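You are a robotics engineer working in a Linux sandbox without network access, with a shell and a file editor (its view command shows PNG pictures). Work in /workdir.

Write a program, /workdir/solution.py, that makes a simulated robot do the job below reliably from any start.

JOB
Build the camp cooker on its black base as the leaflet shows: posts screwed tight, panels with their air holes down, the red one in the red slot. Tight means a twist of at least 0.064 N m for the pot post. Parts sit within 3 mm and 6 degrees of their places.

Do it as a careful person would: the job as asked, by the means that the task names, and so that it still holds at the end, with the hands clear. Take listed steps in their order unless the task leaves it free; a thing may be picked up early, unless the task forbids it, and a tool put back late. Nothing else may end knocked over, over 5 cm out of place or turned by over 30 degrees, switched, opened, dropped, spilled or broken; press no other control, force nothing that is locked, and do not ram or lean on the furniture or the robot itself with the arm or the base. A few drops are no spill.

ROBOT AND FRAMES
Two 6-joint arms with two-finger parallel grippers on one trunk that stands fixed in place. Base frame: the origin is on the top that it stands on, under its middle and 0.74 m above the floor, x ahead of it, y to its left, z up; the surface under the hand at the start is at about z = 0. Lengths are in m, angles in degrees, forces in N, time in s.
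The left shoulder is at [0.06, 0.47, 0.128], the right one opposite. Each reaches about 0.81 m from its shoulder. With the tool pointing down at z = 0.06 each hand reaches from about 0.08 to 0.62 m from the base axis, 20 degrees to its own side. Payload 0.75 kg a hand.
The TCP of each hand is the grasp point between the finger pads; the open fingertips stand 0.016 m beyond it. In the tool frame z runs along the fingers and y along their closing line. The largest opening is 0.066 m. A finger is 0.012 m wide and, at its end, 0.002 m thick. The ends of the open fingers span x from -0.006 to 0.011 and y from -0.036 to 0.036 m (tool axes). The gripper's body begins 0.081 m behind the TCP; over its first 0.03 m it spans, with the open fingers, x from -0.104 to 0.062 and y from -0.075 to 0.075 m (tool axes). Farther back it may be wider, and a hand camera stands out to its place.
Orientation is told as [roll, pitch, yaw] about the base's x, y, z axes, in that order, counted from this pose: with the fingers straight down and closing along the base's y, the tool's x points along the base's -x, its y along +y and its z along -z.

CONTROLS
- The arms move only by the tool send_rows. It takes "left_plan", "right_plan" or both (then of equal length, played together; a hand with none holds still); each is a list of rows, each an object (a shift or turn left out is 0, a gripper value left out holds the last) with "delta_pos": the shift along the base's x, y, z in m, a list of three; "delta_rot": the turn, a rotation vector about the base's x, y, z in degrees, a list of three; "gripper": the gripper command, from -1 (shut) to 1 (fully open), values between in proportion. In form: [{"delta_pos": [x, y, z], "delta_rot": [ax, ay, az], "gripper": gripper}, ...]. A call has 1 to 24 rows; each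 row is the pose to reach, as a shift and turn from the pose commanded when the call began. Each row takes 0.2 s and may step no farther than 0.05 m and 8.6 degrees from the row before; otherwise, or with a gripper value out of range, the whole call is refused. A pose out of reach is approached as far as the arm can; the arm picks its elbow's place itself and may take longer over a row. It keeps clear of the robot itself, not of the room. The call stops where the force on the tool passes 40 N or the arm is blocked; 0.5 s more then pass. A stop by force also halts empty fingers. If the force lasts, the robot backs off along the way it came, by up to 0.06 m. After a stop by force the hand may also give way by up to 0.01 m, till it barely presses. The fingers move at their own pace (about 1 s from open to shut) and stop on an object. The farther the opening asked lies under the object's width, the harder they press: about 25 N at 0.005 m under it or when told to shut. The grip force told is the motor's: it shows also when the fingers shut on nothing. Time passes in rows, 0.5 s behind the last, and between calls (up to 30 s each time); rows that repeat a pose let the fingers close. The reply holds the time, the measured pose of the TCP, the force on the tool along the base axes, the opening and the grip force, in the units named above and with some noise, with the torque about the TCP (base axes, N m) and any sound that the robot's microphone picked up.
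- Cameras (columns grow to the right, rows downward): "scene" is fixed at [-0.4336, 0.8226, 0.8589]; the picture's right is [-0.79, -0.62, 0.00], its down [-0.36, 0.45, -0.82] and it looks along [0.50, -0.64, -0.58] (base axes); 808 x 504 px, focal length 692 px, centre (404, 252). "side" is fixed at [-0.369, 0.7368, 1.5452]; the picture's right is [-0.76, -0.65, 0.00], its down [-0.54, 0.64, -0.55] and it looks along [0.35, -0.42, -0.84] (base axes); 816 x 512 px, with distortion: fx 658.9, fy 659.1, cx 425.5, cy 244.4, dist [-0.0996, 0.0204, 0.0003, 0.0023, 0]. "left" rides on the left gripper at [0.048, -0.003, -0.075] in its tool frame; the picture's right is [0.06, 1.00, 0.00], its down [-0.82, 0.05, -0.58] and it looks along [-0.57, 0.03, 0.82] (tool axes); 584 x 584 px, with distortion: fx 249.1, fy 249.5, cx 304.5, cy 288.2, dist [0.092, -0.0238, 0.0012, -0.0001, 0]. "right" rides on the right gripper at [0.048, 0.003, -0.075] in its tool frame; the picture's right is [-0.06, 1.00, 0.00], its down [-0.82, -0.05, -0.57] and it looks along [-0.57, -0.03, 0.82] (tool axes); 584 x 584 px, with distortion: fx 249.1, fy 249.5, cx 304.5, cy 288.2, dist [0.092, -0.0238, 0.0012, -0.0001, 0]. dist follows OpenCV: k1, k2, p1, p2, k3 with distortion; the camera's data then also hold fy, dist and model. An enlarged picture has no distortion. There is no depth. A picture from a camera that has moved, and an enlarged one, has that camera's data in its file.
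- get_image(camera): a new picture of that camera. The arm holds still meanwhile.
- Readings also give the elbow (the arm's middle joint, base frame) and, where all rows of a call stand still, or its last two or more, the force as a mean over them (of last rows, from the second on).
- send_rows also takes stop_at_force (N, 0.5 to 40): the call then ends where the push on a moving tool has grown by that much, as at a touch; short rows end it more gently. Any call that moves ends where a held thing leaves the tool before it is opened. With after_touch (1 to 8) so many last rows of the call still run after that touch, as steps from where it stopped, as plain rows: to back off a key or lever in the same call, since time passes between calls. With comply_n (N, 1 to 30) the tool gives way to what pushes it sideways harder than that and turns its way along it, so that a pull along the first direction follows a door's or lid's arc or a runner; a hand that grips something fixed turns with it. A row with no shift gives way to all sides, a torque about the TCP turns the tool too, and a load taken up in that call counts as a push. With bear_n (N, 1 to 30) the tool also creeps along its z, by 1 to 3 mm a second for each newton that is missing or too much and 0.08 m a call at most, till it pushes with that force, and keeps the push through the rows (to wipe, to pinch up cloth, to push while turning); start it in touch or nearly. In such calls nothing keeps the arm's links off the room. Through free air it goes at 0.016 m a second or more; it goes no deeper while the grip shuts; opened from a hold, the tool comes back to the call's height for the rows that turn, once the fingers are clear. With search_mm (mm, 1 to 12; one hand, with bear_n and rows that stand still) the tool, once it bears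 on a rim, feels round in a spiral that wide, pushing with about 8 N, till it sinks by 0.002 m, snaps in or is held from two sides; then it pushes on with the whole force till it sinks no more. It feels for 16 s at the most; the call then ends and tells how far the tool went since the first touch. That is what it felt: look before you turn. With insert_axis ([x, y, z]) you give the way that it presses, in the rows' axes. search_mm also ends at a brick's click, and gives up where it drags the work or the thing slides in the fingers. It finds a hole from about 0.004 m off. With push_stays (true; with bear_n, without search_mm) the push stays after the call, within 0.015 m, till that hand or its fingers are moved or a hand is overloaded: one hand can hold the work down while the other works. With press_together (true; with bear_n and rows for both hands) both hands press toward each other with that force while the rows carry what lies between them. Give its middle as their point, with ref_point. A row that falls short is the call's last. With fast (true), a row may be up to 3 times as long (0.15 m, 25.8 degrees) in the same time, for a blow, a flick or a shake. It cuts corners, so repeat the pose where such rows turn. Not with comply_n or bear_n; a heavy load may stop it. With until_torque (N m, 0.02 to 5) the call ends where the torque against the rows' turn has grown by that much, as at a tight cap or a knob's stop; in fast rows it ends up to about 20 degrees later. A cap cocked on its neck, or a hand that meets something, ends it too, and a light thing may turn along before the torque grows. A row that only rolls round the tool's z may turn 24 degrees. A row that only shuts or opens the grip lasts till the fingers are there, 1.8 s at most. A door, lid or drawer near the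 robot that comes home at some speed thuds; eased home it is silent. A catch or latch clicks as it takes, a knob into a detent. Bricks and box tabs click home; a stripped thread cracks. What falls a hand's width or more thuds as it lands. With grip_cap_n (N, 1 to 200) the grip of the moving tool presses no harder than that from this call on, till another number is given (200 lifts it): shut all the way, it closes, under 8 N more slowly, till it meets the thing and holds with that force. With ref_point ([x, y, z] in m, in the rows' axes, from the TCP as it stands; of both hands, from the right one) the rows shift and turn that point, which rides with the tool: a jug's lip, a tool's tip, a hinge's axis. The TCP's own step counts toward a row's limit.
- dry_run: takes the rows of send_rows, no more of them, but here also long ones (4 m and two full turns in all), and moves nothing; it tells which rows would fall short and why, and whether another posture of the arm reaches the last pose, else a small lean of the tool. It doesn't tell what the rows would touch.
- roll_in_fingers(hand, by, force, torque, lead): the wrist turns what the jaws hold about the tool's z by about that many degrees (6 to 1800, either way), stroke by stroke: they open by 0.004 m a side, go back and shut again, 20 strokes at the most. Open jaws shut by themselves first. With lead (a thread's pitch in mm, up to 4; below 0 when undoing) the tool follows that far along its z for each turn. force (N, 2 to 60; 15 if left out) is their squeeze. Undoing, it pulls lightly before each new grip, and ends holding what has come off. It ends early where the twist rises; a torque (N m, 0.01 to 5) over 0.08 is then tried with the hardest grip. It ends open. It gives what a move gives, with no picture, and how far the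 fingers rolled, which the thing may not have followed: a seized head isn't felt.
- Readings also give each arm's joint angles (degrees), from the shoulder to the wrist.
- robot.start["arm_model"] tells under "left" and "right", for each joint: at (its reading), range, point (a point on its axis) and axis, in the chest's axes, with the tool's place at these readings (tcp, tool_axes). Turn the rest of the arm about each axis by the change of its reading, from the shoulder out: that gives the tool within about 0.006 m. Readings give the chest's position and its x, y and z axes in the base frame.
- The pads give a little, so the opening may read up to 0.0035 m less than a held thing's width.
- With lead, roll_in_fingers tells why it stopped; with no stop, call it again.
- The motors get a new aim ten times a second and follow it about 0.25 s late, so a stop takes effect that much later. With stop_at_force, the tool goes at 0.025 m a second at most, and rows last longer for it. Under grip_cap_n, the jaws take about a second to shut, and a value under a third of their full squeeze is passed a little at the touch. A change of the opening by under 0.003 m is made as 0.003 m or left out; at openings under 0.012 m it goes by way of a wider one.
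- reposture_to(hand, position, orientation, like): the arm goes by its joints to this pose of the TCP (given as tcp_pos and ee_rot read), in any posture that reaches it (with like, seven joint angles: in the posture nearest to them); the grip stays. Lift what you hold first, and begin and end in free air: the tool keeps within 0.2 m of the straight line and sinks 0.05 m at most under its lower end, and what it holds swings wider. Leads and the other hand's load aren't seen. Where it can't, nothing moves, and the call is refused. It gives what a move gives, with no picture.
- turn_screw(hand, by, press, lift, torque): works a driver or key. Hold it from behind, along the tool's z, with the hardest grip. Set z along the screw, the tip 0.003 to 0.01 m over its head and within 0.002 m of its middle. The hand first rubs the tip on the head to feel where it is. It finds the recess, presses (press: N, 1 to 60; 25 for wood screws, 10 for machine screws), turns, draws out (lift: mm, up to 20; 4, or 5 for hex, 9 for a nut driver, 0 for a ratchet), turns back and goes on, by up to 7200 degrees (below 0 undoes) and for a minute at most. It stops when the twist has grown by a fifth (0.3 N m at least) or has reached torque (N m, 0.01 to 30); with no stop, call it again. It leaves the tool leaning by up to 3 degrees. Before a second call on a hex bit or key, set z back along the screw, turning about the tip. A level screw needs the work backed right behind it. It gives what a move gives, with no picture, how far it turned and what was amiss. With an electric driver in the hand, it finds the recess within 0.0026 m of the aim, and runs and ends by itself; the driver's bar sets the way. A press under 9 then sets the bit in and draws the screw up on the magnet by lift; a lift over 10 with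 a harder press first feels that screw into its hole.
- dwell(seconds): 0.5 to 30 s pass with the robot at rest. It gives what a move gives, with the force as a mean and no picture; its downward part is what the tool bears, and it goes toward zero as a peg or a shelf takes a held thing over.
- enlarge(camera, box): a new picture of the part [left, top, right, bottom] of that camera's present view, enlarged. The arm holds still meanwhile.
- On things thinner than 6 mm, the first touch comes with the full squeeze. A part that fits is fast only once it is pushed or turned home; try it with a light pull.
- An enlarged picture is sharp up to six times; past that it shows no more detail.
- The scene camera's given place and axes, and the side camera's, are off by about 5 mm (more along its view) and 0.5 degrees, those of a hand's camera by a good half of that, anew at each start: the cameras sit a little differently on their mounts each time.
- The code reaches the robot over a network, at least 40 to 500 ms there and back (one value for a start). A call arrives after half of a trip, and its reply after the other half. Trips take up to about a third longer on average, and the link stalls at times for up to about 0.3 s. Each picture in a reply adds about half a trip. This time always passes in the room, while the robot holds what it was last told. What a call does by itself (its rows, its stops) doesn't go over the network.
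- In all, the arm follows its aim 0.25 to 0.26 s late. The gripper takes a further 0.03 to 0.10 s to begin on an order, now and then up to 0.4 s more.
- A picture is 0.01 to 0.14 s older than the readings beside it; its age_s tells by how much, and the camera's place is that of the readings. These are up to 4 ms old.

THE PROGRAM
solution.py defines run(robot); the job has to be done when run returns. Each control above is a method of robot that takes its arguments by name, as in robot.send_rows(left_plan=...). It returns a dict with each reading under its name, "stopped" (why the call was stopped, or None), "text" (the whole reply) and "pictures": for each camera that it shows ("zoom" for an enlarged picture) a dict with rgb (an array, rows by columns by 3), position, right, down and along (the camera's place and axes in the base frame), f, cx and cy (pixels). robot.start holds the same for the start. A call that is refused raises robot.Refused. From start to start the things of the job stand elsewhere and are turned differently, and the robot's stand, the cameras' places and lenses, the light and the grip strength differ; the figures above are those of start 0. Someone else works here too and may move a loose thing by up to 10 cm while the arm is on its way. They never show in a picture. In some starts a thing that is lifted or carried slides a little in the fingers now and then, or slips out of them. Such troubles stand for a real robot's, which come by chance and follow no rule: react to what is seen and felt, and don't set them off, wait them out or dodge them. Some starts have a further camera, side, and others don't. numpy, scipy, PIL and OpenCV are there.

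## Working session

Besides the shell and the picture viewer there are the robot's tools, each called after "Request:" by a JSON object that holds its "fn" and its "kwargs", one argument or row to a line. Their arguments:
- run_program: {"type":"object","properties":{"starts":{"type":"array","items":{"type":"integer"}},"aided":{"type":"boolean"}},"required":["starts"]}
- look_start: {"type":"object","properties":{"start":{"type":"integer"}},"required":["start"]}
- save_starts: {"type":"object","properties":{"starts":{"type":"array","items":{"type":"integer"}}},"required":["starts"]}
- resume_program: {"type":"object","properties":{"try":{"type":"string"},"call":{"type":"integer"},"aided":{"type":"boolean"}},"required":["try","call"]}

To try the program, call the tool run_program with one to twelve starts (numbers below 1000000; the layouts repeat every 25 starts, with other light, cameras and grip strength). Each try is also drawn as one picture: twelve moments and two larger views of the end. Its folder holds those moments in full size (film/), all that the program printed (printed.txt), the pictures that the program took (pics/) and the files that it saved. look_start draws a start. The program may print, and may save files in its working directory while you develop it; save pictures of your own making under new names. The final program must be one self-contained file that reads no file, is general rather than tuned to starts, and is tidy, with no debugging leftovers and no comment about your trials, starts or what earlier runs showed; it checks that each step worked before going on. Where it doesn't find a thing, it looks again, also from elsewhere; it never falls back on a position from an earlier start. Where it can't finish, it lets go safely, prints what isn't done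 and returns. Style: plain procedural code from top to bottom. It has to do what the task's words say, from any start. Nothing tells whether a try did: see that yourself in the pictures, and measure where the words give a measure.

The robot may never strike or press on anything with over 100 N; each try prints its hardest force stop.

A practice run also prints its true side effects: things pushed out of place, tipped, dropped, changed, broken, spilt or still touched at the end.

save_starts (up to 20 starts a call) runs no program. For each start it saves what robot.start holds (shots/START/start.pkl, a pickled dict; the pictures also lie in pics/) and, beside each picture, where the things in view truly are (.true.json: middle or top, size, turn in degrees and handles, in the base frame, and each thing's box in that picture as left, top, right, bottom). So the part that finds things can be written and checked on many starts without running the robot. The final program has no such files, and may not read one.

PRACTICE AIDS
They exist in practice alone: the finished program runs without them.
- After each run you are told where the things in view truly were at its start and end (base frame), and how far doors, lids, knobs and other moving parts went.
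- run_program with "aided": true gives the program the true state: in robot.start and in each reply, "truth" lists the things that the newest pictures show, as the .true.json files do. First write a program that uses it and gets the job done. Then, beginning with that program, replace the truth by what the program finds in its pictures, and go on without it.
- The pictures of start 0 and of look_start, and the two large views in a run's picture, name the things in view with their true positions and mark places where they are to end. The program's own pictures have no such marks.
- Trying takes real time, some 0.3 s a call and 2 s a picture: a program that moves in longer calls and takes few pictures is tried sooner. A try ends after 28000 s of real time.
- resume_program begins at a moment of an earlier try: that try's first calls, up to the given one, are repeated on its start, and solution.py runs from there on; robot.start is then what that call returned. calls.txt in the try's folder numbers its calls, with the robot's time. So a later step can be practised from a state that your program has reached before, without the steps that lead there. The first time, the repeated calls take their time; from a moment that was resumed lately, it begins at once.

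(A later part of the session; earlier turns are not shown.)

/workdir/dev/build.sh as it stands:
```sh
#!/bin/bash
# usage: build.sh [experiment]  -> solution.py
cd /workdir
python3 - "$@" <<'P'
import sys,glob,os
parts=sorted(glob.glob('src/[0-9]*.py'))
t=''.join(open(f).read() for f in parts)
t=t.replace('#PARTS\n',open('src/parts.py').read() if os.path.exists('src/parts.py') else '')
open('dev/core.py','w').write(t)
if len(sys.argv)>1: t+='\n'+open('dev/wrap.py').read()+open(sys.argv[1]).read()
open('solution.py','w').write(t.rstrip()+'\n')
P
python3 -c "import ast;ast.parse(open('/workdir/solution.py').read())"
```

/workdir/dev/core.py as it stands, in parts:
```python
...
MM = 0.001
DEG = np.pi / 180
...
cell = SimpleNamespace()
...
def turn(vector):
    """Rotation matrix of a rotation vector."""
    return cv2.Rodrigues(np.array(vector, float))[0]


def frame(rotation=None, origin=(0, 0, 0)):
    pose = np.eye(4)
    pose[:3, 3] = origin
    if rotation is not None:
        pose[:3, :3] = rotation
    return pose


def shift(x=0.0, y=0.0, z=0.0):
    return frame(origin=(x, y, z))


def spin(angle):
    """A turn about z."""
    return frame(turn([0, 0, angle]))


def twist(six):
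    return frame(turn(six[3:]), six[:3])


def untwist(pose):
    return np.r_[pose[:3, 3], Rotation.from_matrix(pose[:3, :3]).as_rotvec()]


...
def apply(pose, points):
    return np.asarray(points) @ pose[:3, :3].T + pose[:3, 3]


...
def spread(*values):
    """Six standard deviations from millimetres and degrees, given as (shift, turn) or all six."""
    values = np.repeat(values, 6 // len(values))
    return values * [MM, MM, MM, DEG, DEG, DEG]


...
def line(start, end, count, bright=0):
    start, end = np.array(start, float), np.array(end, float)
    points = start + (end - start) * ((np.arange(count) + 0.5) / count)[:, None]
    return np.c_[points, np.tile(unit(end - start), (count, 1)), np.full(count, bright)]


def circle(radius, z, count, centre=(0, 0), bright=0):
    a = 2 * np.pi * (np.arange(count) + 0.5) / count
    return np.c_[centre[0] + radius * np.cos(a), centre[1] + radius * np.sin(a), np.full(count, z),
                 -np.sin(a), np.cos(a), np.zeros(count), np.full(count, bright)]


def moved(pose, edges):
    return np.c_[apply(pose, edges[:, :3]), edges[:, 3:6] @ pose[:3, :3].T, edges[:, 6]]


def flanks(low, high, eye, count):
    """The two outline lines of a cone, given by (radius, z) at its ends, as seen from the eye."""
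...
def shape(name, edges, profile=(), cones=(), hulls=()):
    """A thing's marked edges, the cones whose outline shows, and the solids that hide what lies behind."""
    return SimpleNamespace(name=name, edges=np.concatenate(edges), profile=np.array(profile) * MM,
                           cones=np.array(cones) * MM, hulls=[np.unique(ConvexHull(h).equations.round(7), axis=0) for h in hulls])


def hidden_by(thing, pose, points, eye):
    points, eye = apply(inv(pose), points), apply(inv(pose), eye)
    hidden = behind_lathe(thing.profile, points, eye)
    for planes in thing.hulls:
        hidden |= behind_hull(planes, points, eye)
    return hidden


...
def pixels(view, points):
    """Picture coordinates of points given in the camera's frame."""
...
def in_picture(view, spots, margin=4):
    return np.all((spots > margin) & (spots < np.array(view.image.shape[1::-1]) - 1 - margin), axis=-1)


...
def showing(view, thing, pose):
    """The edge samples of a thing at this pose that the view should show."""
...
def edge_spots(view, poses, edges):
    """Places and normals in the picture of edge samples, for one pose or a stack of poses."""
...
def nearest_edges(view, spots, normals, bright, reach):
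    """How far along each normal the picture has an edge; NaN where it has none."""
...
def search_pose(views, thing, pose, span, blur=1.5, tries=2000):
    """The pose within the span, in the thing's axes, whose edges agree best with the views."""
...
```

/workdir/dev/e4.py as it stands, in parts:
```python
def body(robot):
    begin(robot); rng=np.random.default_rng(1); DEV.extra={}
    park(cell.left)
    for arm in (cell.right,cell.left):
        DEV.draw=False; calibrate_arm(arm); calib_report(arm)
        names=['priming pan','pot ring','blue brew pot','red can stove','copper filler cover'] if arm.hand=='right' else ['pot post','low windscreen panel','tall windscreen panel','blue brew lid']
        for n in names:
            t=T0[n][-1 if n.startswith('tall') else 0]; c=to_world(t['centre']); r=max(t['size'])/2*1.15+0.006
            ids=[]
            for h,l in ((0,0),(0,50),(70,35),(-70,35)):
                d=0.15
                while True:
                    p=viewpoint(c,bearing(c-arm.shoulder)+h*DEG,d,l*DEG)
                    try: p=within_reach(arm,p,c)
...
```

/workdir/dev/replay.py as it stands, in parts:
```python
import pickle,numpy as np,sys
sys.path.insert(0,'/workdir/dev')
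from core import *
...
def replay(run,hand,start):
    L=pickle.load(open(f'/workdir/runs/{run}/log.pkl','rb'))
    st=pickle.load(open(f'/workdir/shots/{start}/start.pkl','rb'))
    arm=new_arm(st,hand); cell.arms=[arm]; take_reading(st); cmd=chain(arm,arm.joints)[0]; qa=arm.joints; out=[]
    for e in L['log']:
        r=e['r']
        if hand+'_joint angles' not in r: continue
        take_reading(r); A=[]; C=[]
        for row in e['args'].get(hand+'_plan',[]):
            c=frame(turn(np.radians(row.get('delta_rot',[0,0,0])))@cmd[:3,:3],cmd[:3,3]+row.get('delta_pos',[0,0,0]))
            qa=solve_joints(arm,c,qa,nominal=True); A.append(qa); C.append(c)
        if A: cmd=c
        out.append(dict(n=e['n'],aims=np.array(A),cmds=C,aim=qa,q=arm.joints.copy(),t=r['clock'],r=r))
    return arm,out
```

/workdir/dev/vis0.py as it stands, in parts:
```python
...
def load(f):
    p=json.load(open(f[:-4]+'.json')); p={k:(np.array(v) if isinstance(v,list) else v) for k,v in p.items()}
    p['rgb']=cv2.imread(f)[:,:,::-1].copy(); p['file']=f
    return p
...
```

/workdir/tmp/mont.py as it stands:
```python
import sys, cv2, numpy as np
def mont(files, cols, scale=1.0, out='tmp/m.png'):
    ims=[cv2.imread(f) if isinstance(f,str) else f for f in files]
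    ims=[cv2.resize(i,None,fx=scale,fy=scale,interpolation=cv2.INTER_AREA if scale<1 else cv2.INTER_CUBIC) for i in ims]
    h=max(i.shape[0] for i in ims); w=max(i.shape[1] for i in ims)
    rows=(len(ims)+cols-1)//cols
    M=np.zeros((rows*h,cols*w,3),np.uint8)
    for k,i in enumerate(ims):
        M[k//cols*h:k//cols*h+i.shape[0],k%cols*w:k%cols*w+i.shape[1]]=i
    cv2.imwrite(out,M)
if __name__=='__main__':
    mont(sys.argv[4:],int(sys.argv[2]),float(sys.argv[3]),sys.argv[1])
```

View /workdir/tmp/m.png

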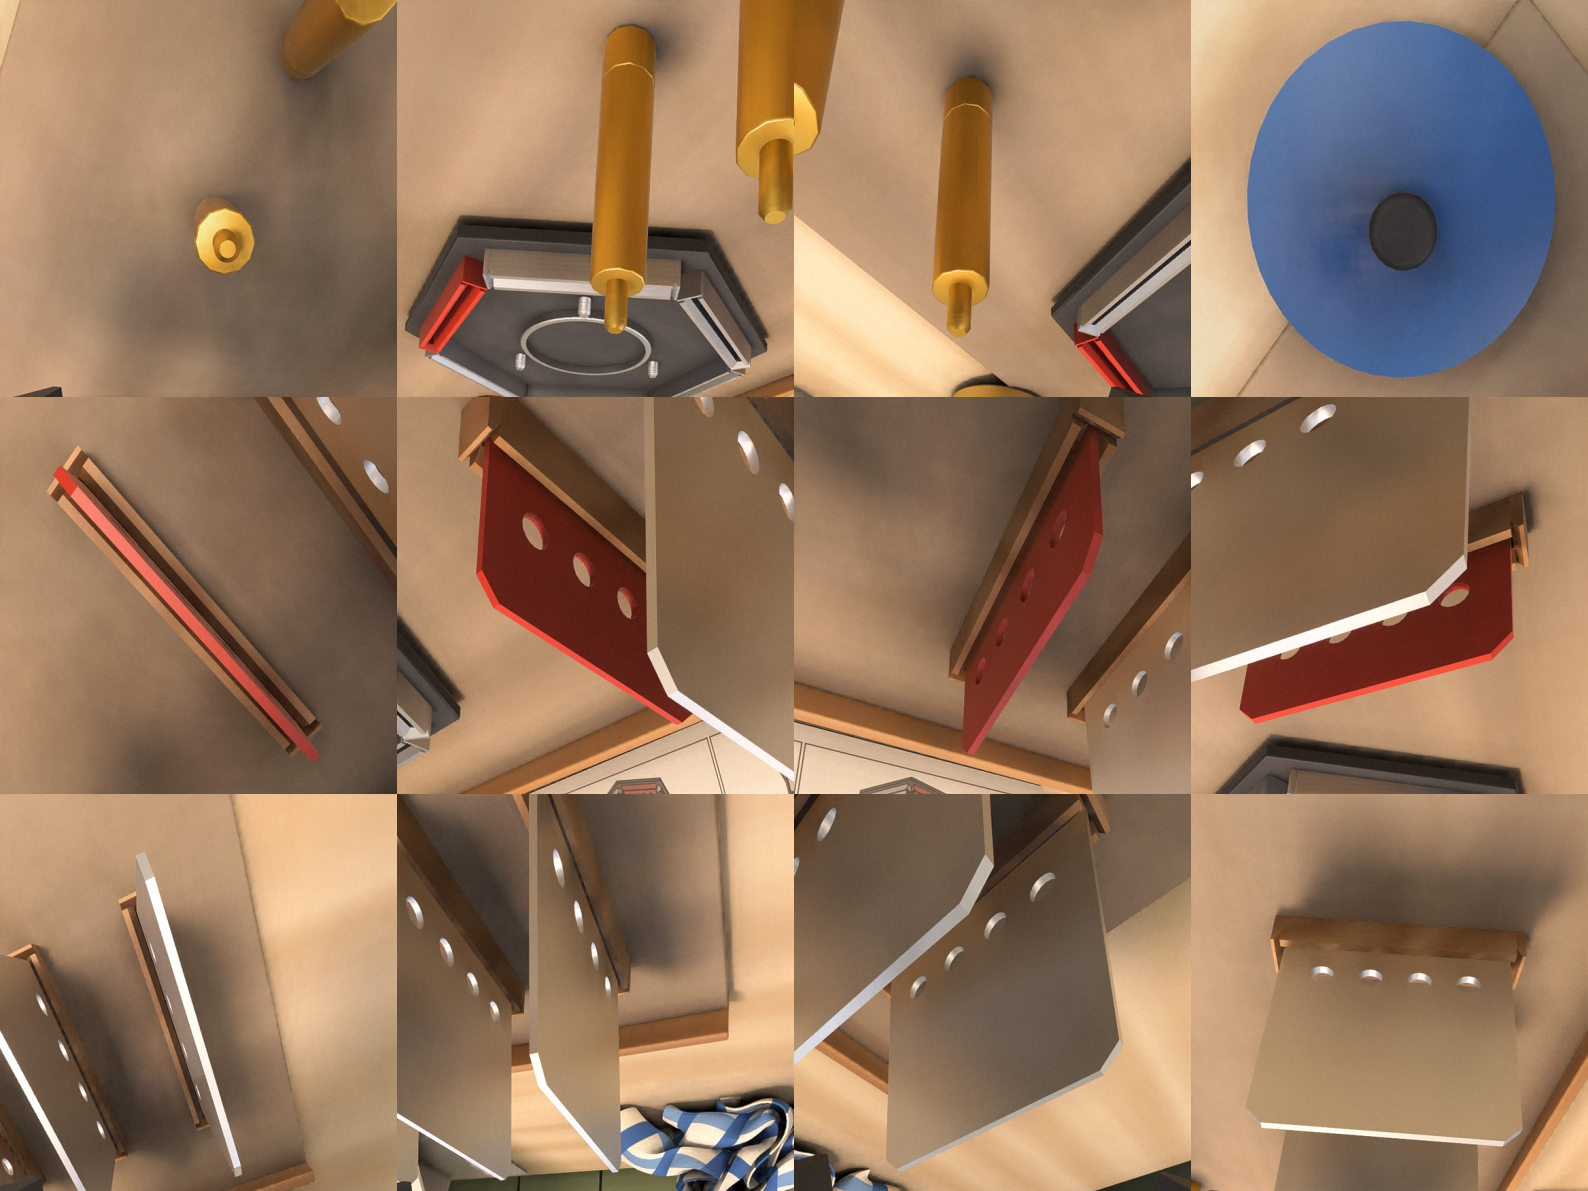

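```bash
cd /workdir && dev/build.sh && cat > dev/off.py <<'P'
import pickle,sys,numpy as np,cv2
sys.path.insert(0,'/workdir/dev'); sys.path.insert(0,'/workdir/tmp')
import core
from core import *
from mont import mont
np.set_printoptions(precision=2,suppress=True,linewidth=220)
S6=np.array([1e3,1e3,1e3,57.296,57.296,57.296])
cell.built=[]
def loadrun(run): return pickle.load(open(f'/workdir/runs/{run}/log.pkl','rb'))
def loadview(run,d):
    rgb=cv2.imread(f'/workdir/runs/{run}/v{d["id"]:03d}.png')[:,:,::-1].copy()
    v=SimpleNamespace(**d); v.rgb=rgb; v.image=cv2.GaussianBlur(rgb.astype(np.float32),(0,0),0.7); v.slopes={}
    held=d.get('held'); v.arm=SimpleNamespace(hand=d['hand'],held=None)
    if held and hasattr(core,'PARTS'): v.arm.held=SimpleNamespace(thing=THING(held[0]),pose=held[1])
    return v
def THING(n): return [t for t in vars(core).values() if isinstance(t,SimpleNamespace) and getattr(t,'name',0)==n][0]
def dots(img,uv,col=(0,255,0),r=20):
    for u in uv:
        if np.all(np.abs(u)<3000): cv2.circle(img,(int(u[0]*16),int(u[1]*16)),r,col,-1,cv2.LINE_AA,4)
    return img
def overlay(v,thing,pose,img=None,col=(0,255,0)):
    img=v.rgb[:,:,::-1].copy() if img is None else img; E=showing(v,thing,pose)
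    return dots(img,edge_spots(v,pose,E)[0],col) if len(E) else img
def sheet(ims,cols,scale,out='/workdir/tmp/m.png'):
    ims=[cv2.resize(i,None,fx=scale,fy=scale,interpolation=cv2.INTER_AREA) for i in ims]
    while len(ims)%cols: ims.append(ims[0]*0)
    cv2.imwrite(out,np.vstack([np.hstack(ims[i:i+cols]) for i in range(0,len(ims),cols)]))
P
cat > dev/geo.py <<'P'
from off import *
from scipy.optimize import least_squares
run='009_start0'; L=loadrun(run)
def C(r,z,n=40,c=(0,0)): return circle(r*MM,z*MM,n,np.array(c)*MM)
def Ln(a,b,n): return line(np.array(a)*MM,np.array(b)*MM,n)
def post(p): return shape('x',[C(p['r'],0,16),C(p['r'],p['h'],16),C(p['rt'],p['H'],10)],[(0,0),(p['r']-.1,0),(p['r']-.1,p['h']),(p['rp']-.1,p['h']),(p['rp']-.1,p['hp']),(p['rt']-.1,p['H']),(0,p['H'])],[((p['r'],0),(p['r'],p['h'])),((p['rp'],p['h']),(p['rp'],p['hp']))])
def pan(p): return shape('x',[C(p['r'],0),C(p['r'],p['h']),C(p['ri'],p['h']),C(p['ri'],p['f'])],[(0,0),(p['r']-.1,0),(p['r']-.1,p['h']),(p['ri']+.1,p['h']),(p['ri']+.1,p['f']-.1),(0,p['f']-.1)],[((p['r'],0),(p['r'],p['h']))])
def stove(p): return shape('x',[C(p['r'],0),C(p['ro'],p['ho']),C(p['ri'],p['hi']),C(p['r'],p['hb']),C(p['rf'],p['hf'])],[(0,0),(p['r']-.1,0),(p['r']-.1,p['hb']),(28,31),(22,41),(22.5,43.5),(21.9,43.5),(p['rf']+.3,p['hf']-.1),(0,p['hf']-.1)],[((p['r'],0),(p['r'],p['hb']))])
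def cover(p): return shape('x',[C(p['r'],p['t']),C(p['rk'],p['t'],16),C(p['rt'],p['H'],16)],[(0,0),(p['r']-.1,0),(p['r']-.1,p['t']),(p['rk']-.1,p['t']),(p['rk']-.1,p['H']-1),(0,p['H']-1)],[((p['rk'],p['t']),(p['rk'],p['H']-1))])
def ring(p):
    E=[C(p['r'],p['t'],60),C(p['ri'],p['t'])]; H=[]
    for k in range(3):
        E.append(C(p['rh'],p['t'],12,spin(k*120*DEG)[:2,0]*p['R']))
        S=spin((60+k*120)*DEG)
        E+=[moved(S,Ln((x,-p['w'],p['H']),(x,p['w'],p['H']),6)) for x in (p['a'],p['b'])]
        E+=[moved(S,Ln((x,y,p['t']+1),(x,y,p['H']-1),5)) for x in (p['a'],p['b']) for y in (p['w'],-p['w'])]
        E+=[moved(S,Ln((p['a'],-p['w'],p['t']),(p['a'],p['w'],p['t']),6))]
        H.append(apply(S,np.array([(x,y,z) for x in (p['a']+.1,p['b']-.1) for y in (-p['w']+.1,p['w']-.1) for z in (0,p['H']-.1)])*MM))
    return shape('x',E,[(p['ri'],0),(p['r'],0)],[],H)
def panel(p):
    w,h,c,t=p['w'],p['h'],p['c'],p['t']; E=[]
    for y in (t,-t):
        P=[(-w,y,14),(-w,y,h-c),(-w+c,y,h),(w-c,y,h),(w,y,h-c),(w,y,14)]
        E+=[Ln(a,b,n) for a,b,n in zip(P,P[1:],(14,3,18,3,14))]
        E+=[moved(shift(k*p['d']*MM,y*MM,p['zh']*MM)@frame(turn([np.pi/2,0,0])),C(p['rh'],0,12)) for k in (-1.5,-.5,.5,1.5)]
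    return shape('x',E,[(0,0)],[],[np.array([(s*x,y,z) for s in (1,-1) for y in (t-.1,-t+.1) for x,z in ((w-.1,0),(w-.1,h-c),(w-c,h-.1))])*MM])
M={'pot post':(post,dict(r=7.4,h=72,rp=2.7,hp=80,rt=1.6,H=83),[]),
 'priming pan':(pan,dict(r=33.5,h=16,ri=32,f=1.5),[]),
 'blue brew pot':(pan,dict(r=41,h=70,ri=39.3,f=2),[]),
 'red can stove':(stove,dict(r=29,ro=23.3,ho=44.5,ri=22,hi=44.5,hb=26,rf=19,hf=39),[]),
 'copper filler cover':(cover,dict(r=18.5,t=2,rk=5,rt=4.4,H=17),[]),
 'blue brew lid':(cover,dict(r=43,t=10,rk=7.5,rt=6.8,H=30),[]),
 'pot ring':(ring,dict(r=55,t=4,ri=25,rh=3.7,R=47,w=9,a=50,b=53,H=22),[]),
 'tall windscreen panel':(panel,dict(w=38,h=85,c=5,t=1.2,d=17,zh=22,rh=4),[]),
 'low windscreen panel':(panel,dict(w=38,h=45,c=5,t=1.2,d=17,zh=22,rh=4),[])}
def alledges(th,eye): 
    fl=[flanks(a,b,eye,10) for a,b in th.cones]
    return np.concatenate([th.edges]+[f if len(f) else np.tile([0,0,-1,1,0,0,0.],(20,1)) for f in fl])
ims=[]
for name in [n for n in M if any(a in n for a in sys.argv[1:])]:
    fn,p,_=M[name]; c,t,ids=L['extra'][name]; V=[loadview(run,L['views'][i]) for i in ids]
    th=fn(p); pose=shift(c[0],c[1],c[2]-t['size'][2]/2)
    if name=='pot ring':
        pose=pose@spin((t['yaw']+90)*DEG)
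        pose=search_pose(V,th,pose,spread(3,3,2,1,1,60),blur=3,tries=3000)
    else: pose=search_pose(V,th,pose,spread(4,4,2,12,12,0) if 'pan'==name[-3:] else spread(8,8,2,1,1,0) if 'lid' in name or 'w pot' in name else spread(3,3,2,4,1,1),blur=3,tries=3000)
    K=list(p); p0=np.array([p[k] for k in K],float); x=np.zeros(len(K)+6+6*len(V)); cam0=[v.camera for v in V]
    def un(x): return fn(dict(zip(K,p0+x[:len(K)]))),pose@twist(x[len(K):][:6]/S6),[cm@twist(x[len(K)+6+6*i:][:6]/S6) for i,cm in enumerate(cam0)]
    for reach in (12,9,6,4,3,2,2):
        th,P,cams=un(x); obs=[]
        for v,cm in zip(V,cams):
            v.camera=cm; eye=apply(inv(P),cm[:3,3]); E=alledges(th,eye); uv,n=edge_spots(v,P,E)
            ok=~hidden_by(th,np.eye(4),E[:,:3],eye)&in_picture(v,uv)&(E[:,2]>-.5); off=nearest_edges(v,uv,n,E[:,6],reach); ok&=np.isfinite(off)
            obs.append((ok,(uv+off[:,None]*n)[ok],n[ok],eye))
        def res(x):
            th,P,cams=un(x)
            return np.concatenate([((pixels(v,apply(inv(cm)@P,alledges(th,eye)[ok,:3]))-g)*n).sum(1) for v,cm,(ok,g,n,eye) in zip(V,cams,obs)]+[x[:len(K)]*.15,x[len(K):][:6]*.1,x[len(K)+6:]*np.tile([1.5,1.5,1.5,5,5,5],len(V))])
        r=least_squares(res,x,loss='cauchy',f_scale=max(.6,reach/3),max_nfev=8,diff_step=None); x=r.x
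    th,P,cams=un(x)
    print(name,dict(zip(K,(p0+x[:len(K)]).round(2).tolist())),'pose',untwist(P)*S6,'inl',(abs(r.fun)<1).mean().round(2),'camshift',abs(x[len(K)+6:].reshape(-1,6)).max(0))
    for v,cm in zip(V,cams): v.camera=cm; ims.append(overlay(v,th,P))
sheet(ims,4,.68)
P
cd dev && python3 geo.py post priming stove cover
```

```text
pot post {'r': 7.4, 'h': 69.41, 'rp': 3.03, 'hp': 80.06, 'rt': 1.82, 'H': 80.84} pose [261.27 101.47   8.27   0.28   0.04   0.12] inl 0.88 camshift [1.43 0.07 0.26 0.07 0.07 0.09]
priming pan {'r': 33.72, 'h': 13.58, 'ri': 32.37, 'f': 0.17} pose [162.04 -83.75   5.56   0.26  -9.51   0.26] inl 0.91 camshift [0.11 0.17 0.74 0.07 0.02 0.17]
red can stove {'r': 29.15, 'ro': 23.29, 'ho': 42.69, 'ri': 22.9, 'hi': 43.07, 'hb': 24.09, 'rf': 18.93, 'hf': 37.66} pose [ 430.4  -212.17   10.86    0.09   -0.22   -0.72] inl 0.77 camshift [0.69 0.44 0.42 0.14 0.06 0.38]
copper filler cover {'r': 18.61, 't': 1.89, 'rk': 5.99, 'rt': 5.35, 'H': 16.96} pose [ 340.42 -213.14    7.8    -0.23   -0.02    0.5 ] inl 0.94 camshift [0.18 1.29 0.6  0.5  0.05 0.03]
```

View /workdir/tmp/m.png

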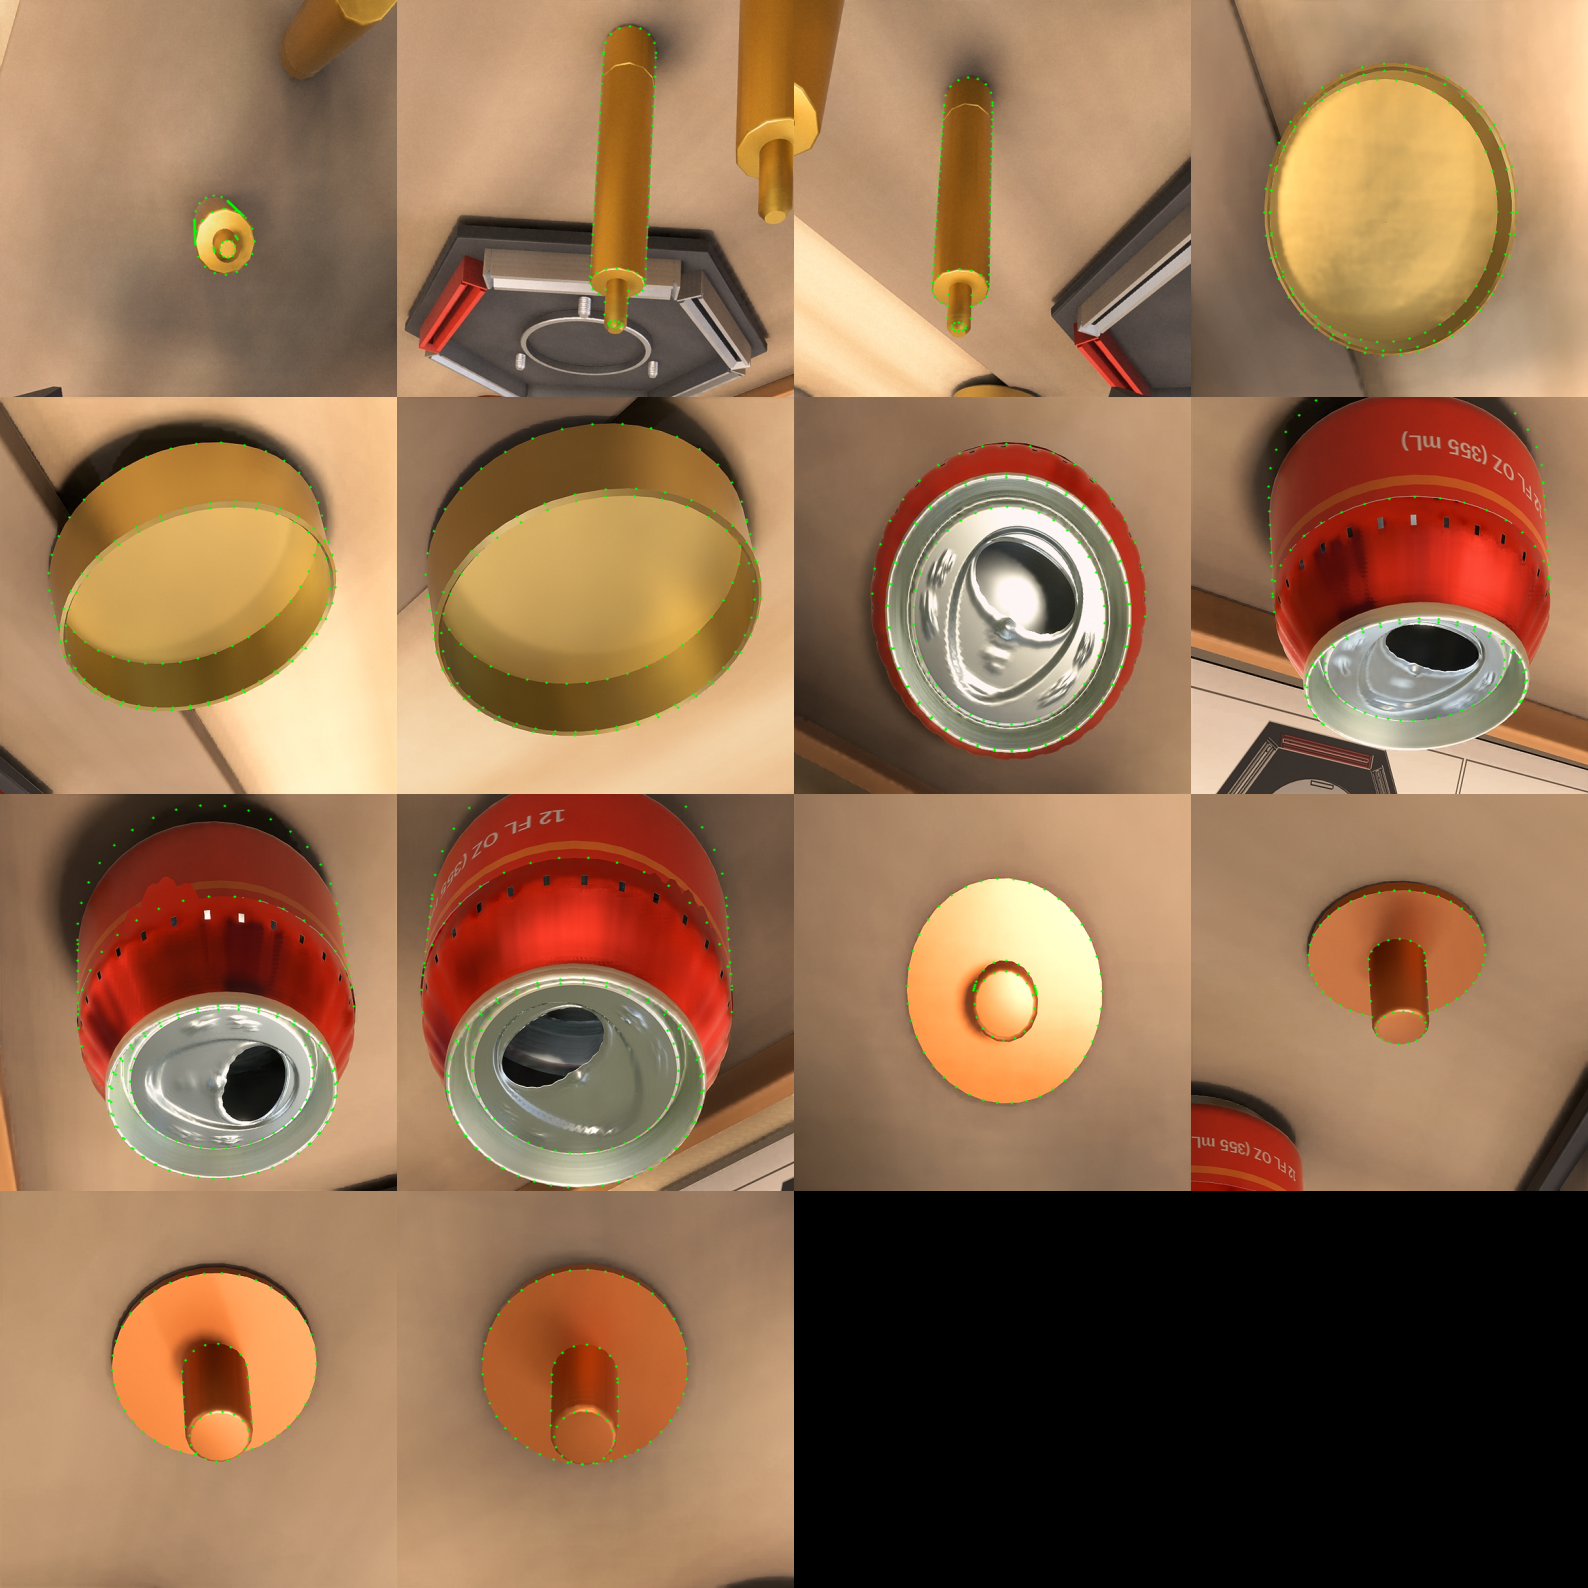

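```bash
cd /workdir/dev && python3 - <<'P'
s=open('geo.py').read()
s=s.replace("shape('x',[C(p['r'],0),C(p['ro'],p['ho']),C(p['ri'],p['hi']),C(p['r'],p['hb']),C(p['rf'],p['hf'])],[(0,0),(p['r']-.1,0),","shape('x',[C(p['rb'],p['zb']),C(p['ro'],p['ho']),C(p['r'],p['hb']),C(p['rf'],p['hf'])],[(0,0),(25,0),(p['rb']-.1,p['zb']),")
s=s.replace("[((p['r'],0),(p['r'],p['hb']))])","[((p['rb'],p['zb']),(p['r'],p['hb']))])")
s=s.replace("dict(r=29,ro=23.3,ho=44.5,ri=22,hi=44.5,hb=26,rf=19,hf=39)","dict(r=28.8,rb=28,zb=3,ro=23.8,ho=44.3,hb=26,rf=19,hf=39.5)")
s=s.replace("dict(r=7.4,h=72,rp=2.7,hp=80,rt=1.6,H=83)","dict(r=7.4,h=69.5,rp=3,hp=79.5,rt=1.8,H=82.5)")
s=s.replace("sheet(ims,4,.68)","sheet(ims,5,.54)")
open('geo.py','w').write(s)
P
python3 geo.py post stove "w pot" lid ring panel
```

```text
pot post {'r': 7.4, 'h': 69.33, 'rp': 3.01, 'hp': 79.48, 'rt': 1.81, 'H': 82.62} pose [261.24 101.53   8.41   0.23  -0.04   0.47] inl 0.93 camshift [1.5  0.12 0.09 0.09 0.03 0.02]
blue brew pot {'r': 40.85, 'h': 71.02, 'ri': 40.83, 'f': 1.2} pose [ 412.19 -337.95    7.48   -0.3    -0.19    1.2 ] inl 0.89 camshift [0.38 1.87 2.65 0.89 0.08 0.19]
red can stove {'r': 29.46, 'rb': 29.22, 'zb': 5.45, 'ro': 23.59, 'ho': 43.6, 'hb': 25.32, 'rf': 19.21, 'hf': 38.93} pose [ 431.06 -211.88    8.73   -0.24   -0.37    0.45] inl 0.82 camshift [0.87 2.41 2.8  0.98 0.11 0.67]
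blue brew lid {'r': 43.17, 't': 9.88, 'rk': 8.68, 'rt': 8.74, 'H': 29.84} pose [188.12 312.86   7.15   0.2   -0.19  -0.14] inl 0.9 camshift [0.73 0.32 0.38 0.14 0.04 0.17]
pot ring {'r': 56.36, 't': 3.71, 'ri': 28.12, 'rh': 3.72, 'R': 47.34, 'w': 10.03, 'a': 51.26, 'b': 53.11, 'H': 21.87} pose [ 223.87 -362.01    8.02    0.09   -0.4  -169.63] inl 0.93 camshift [0.32 0.36 0.68 0.13 0.03 0.07]
tall windscreen panel {'w': 38.31, 'h': 85.74, 'c': 5.04, 't': 1.06, 'd': 16.55, 'zh': 20.8, 'rh': 2.62} pose [394.19 332.92   7.99  -3.03  -0.22   0.78] inl 0.91 camshift [2.76 5.78 1.74 2.27 1.91 0.11]
low windscreen panel {'w': 38.14, 'h': 44.91, 'c': 4.99, 't': 1.02, 'd': 16.06, 'zh': 21.85, 'rh': 3.88} pose [396.48 107.13   8.57   0.04  -0.01   0.78] inl 0.92 camshift [0.98 4.13 7.27 2.42 0.07 0.05]
```

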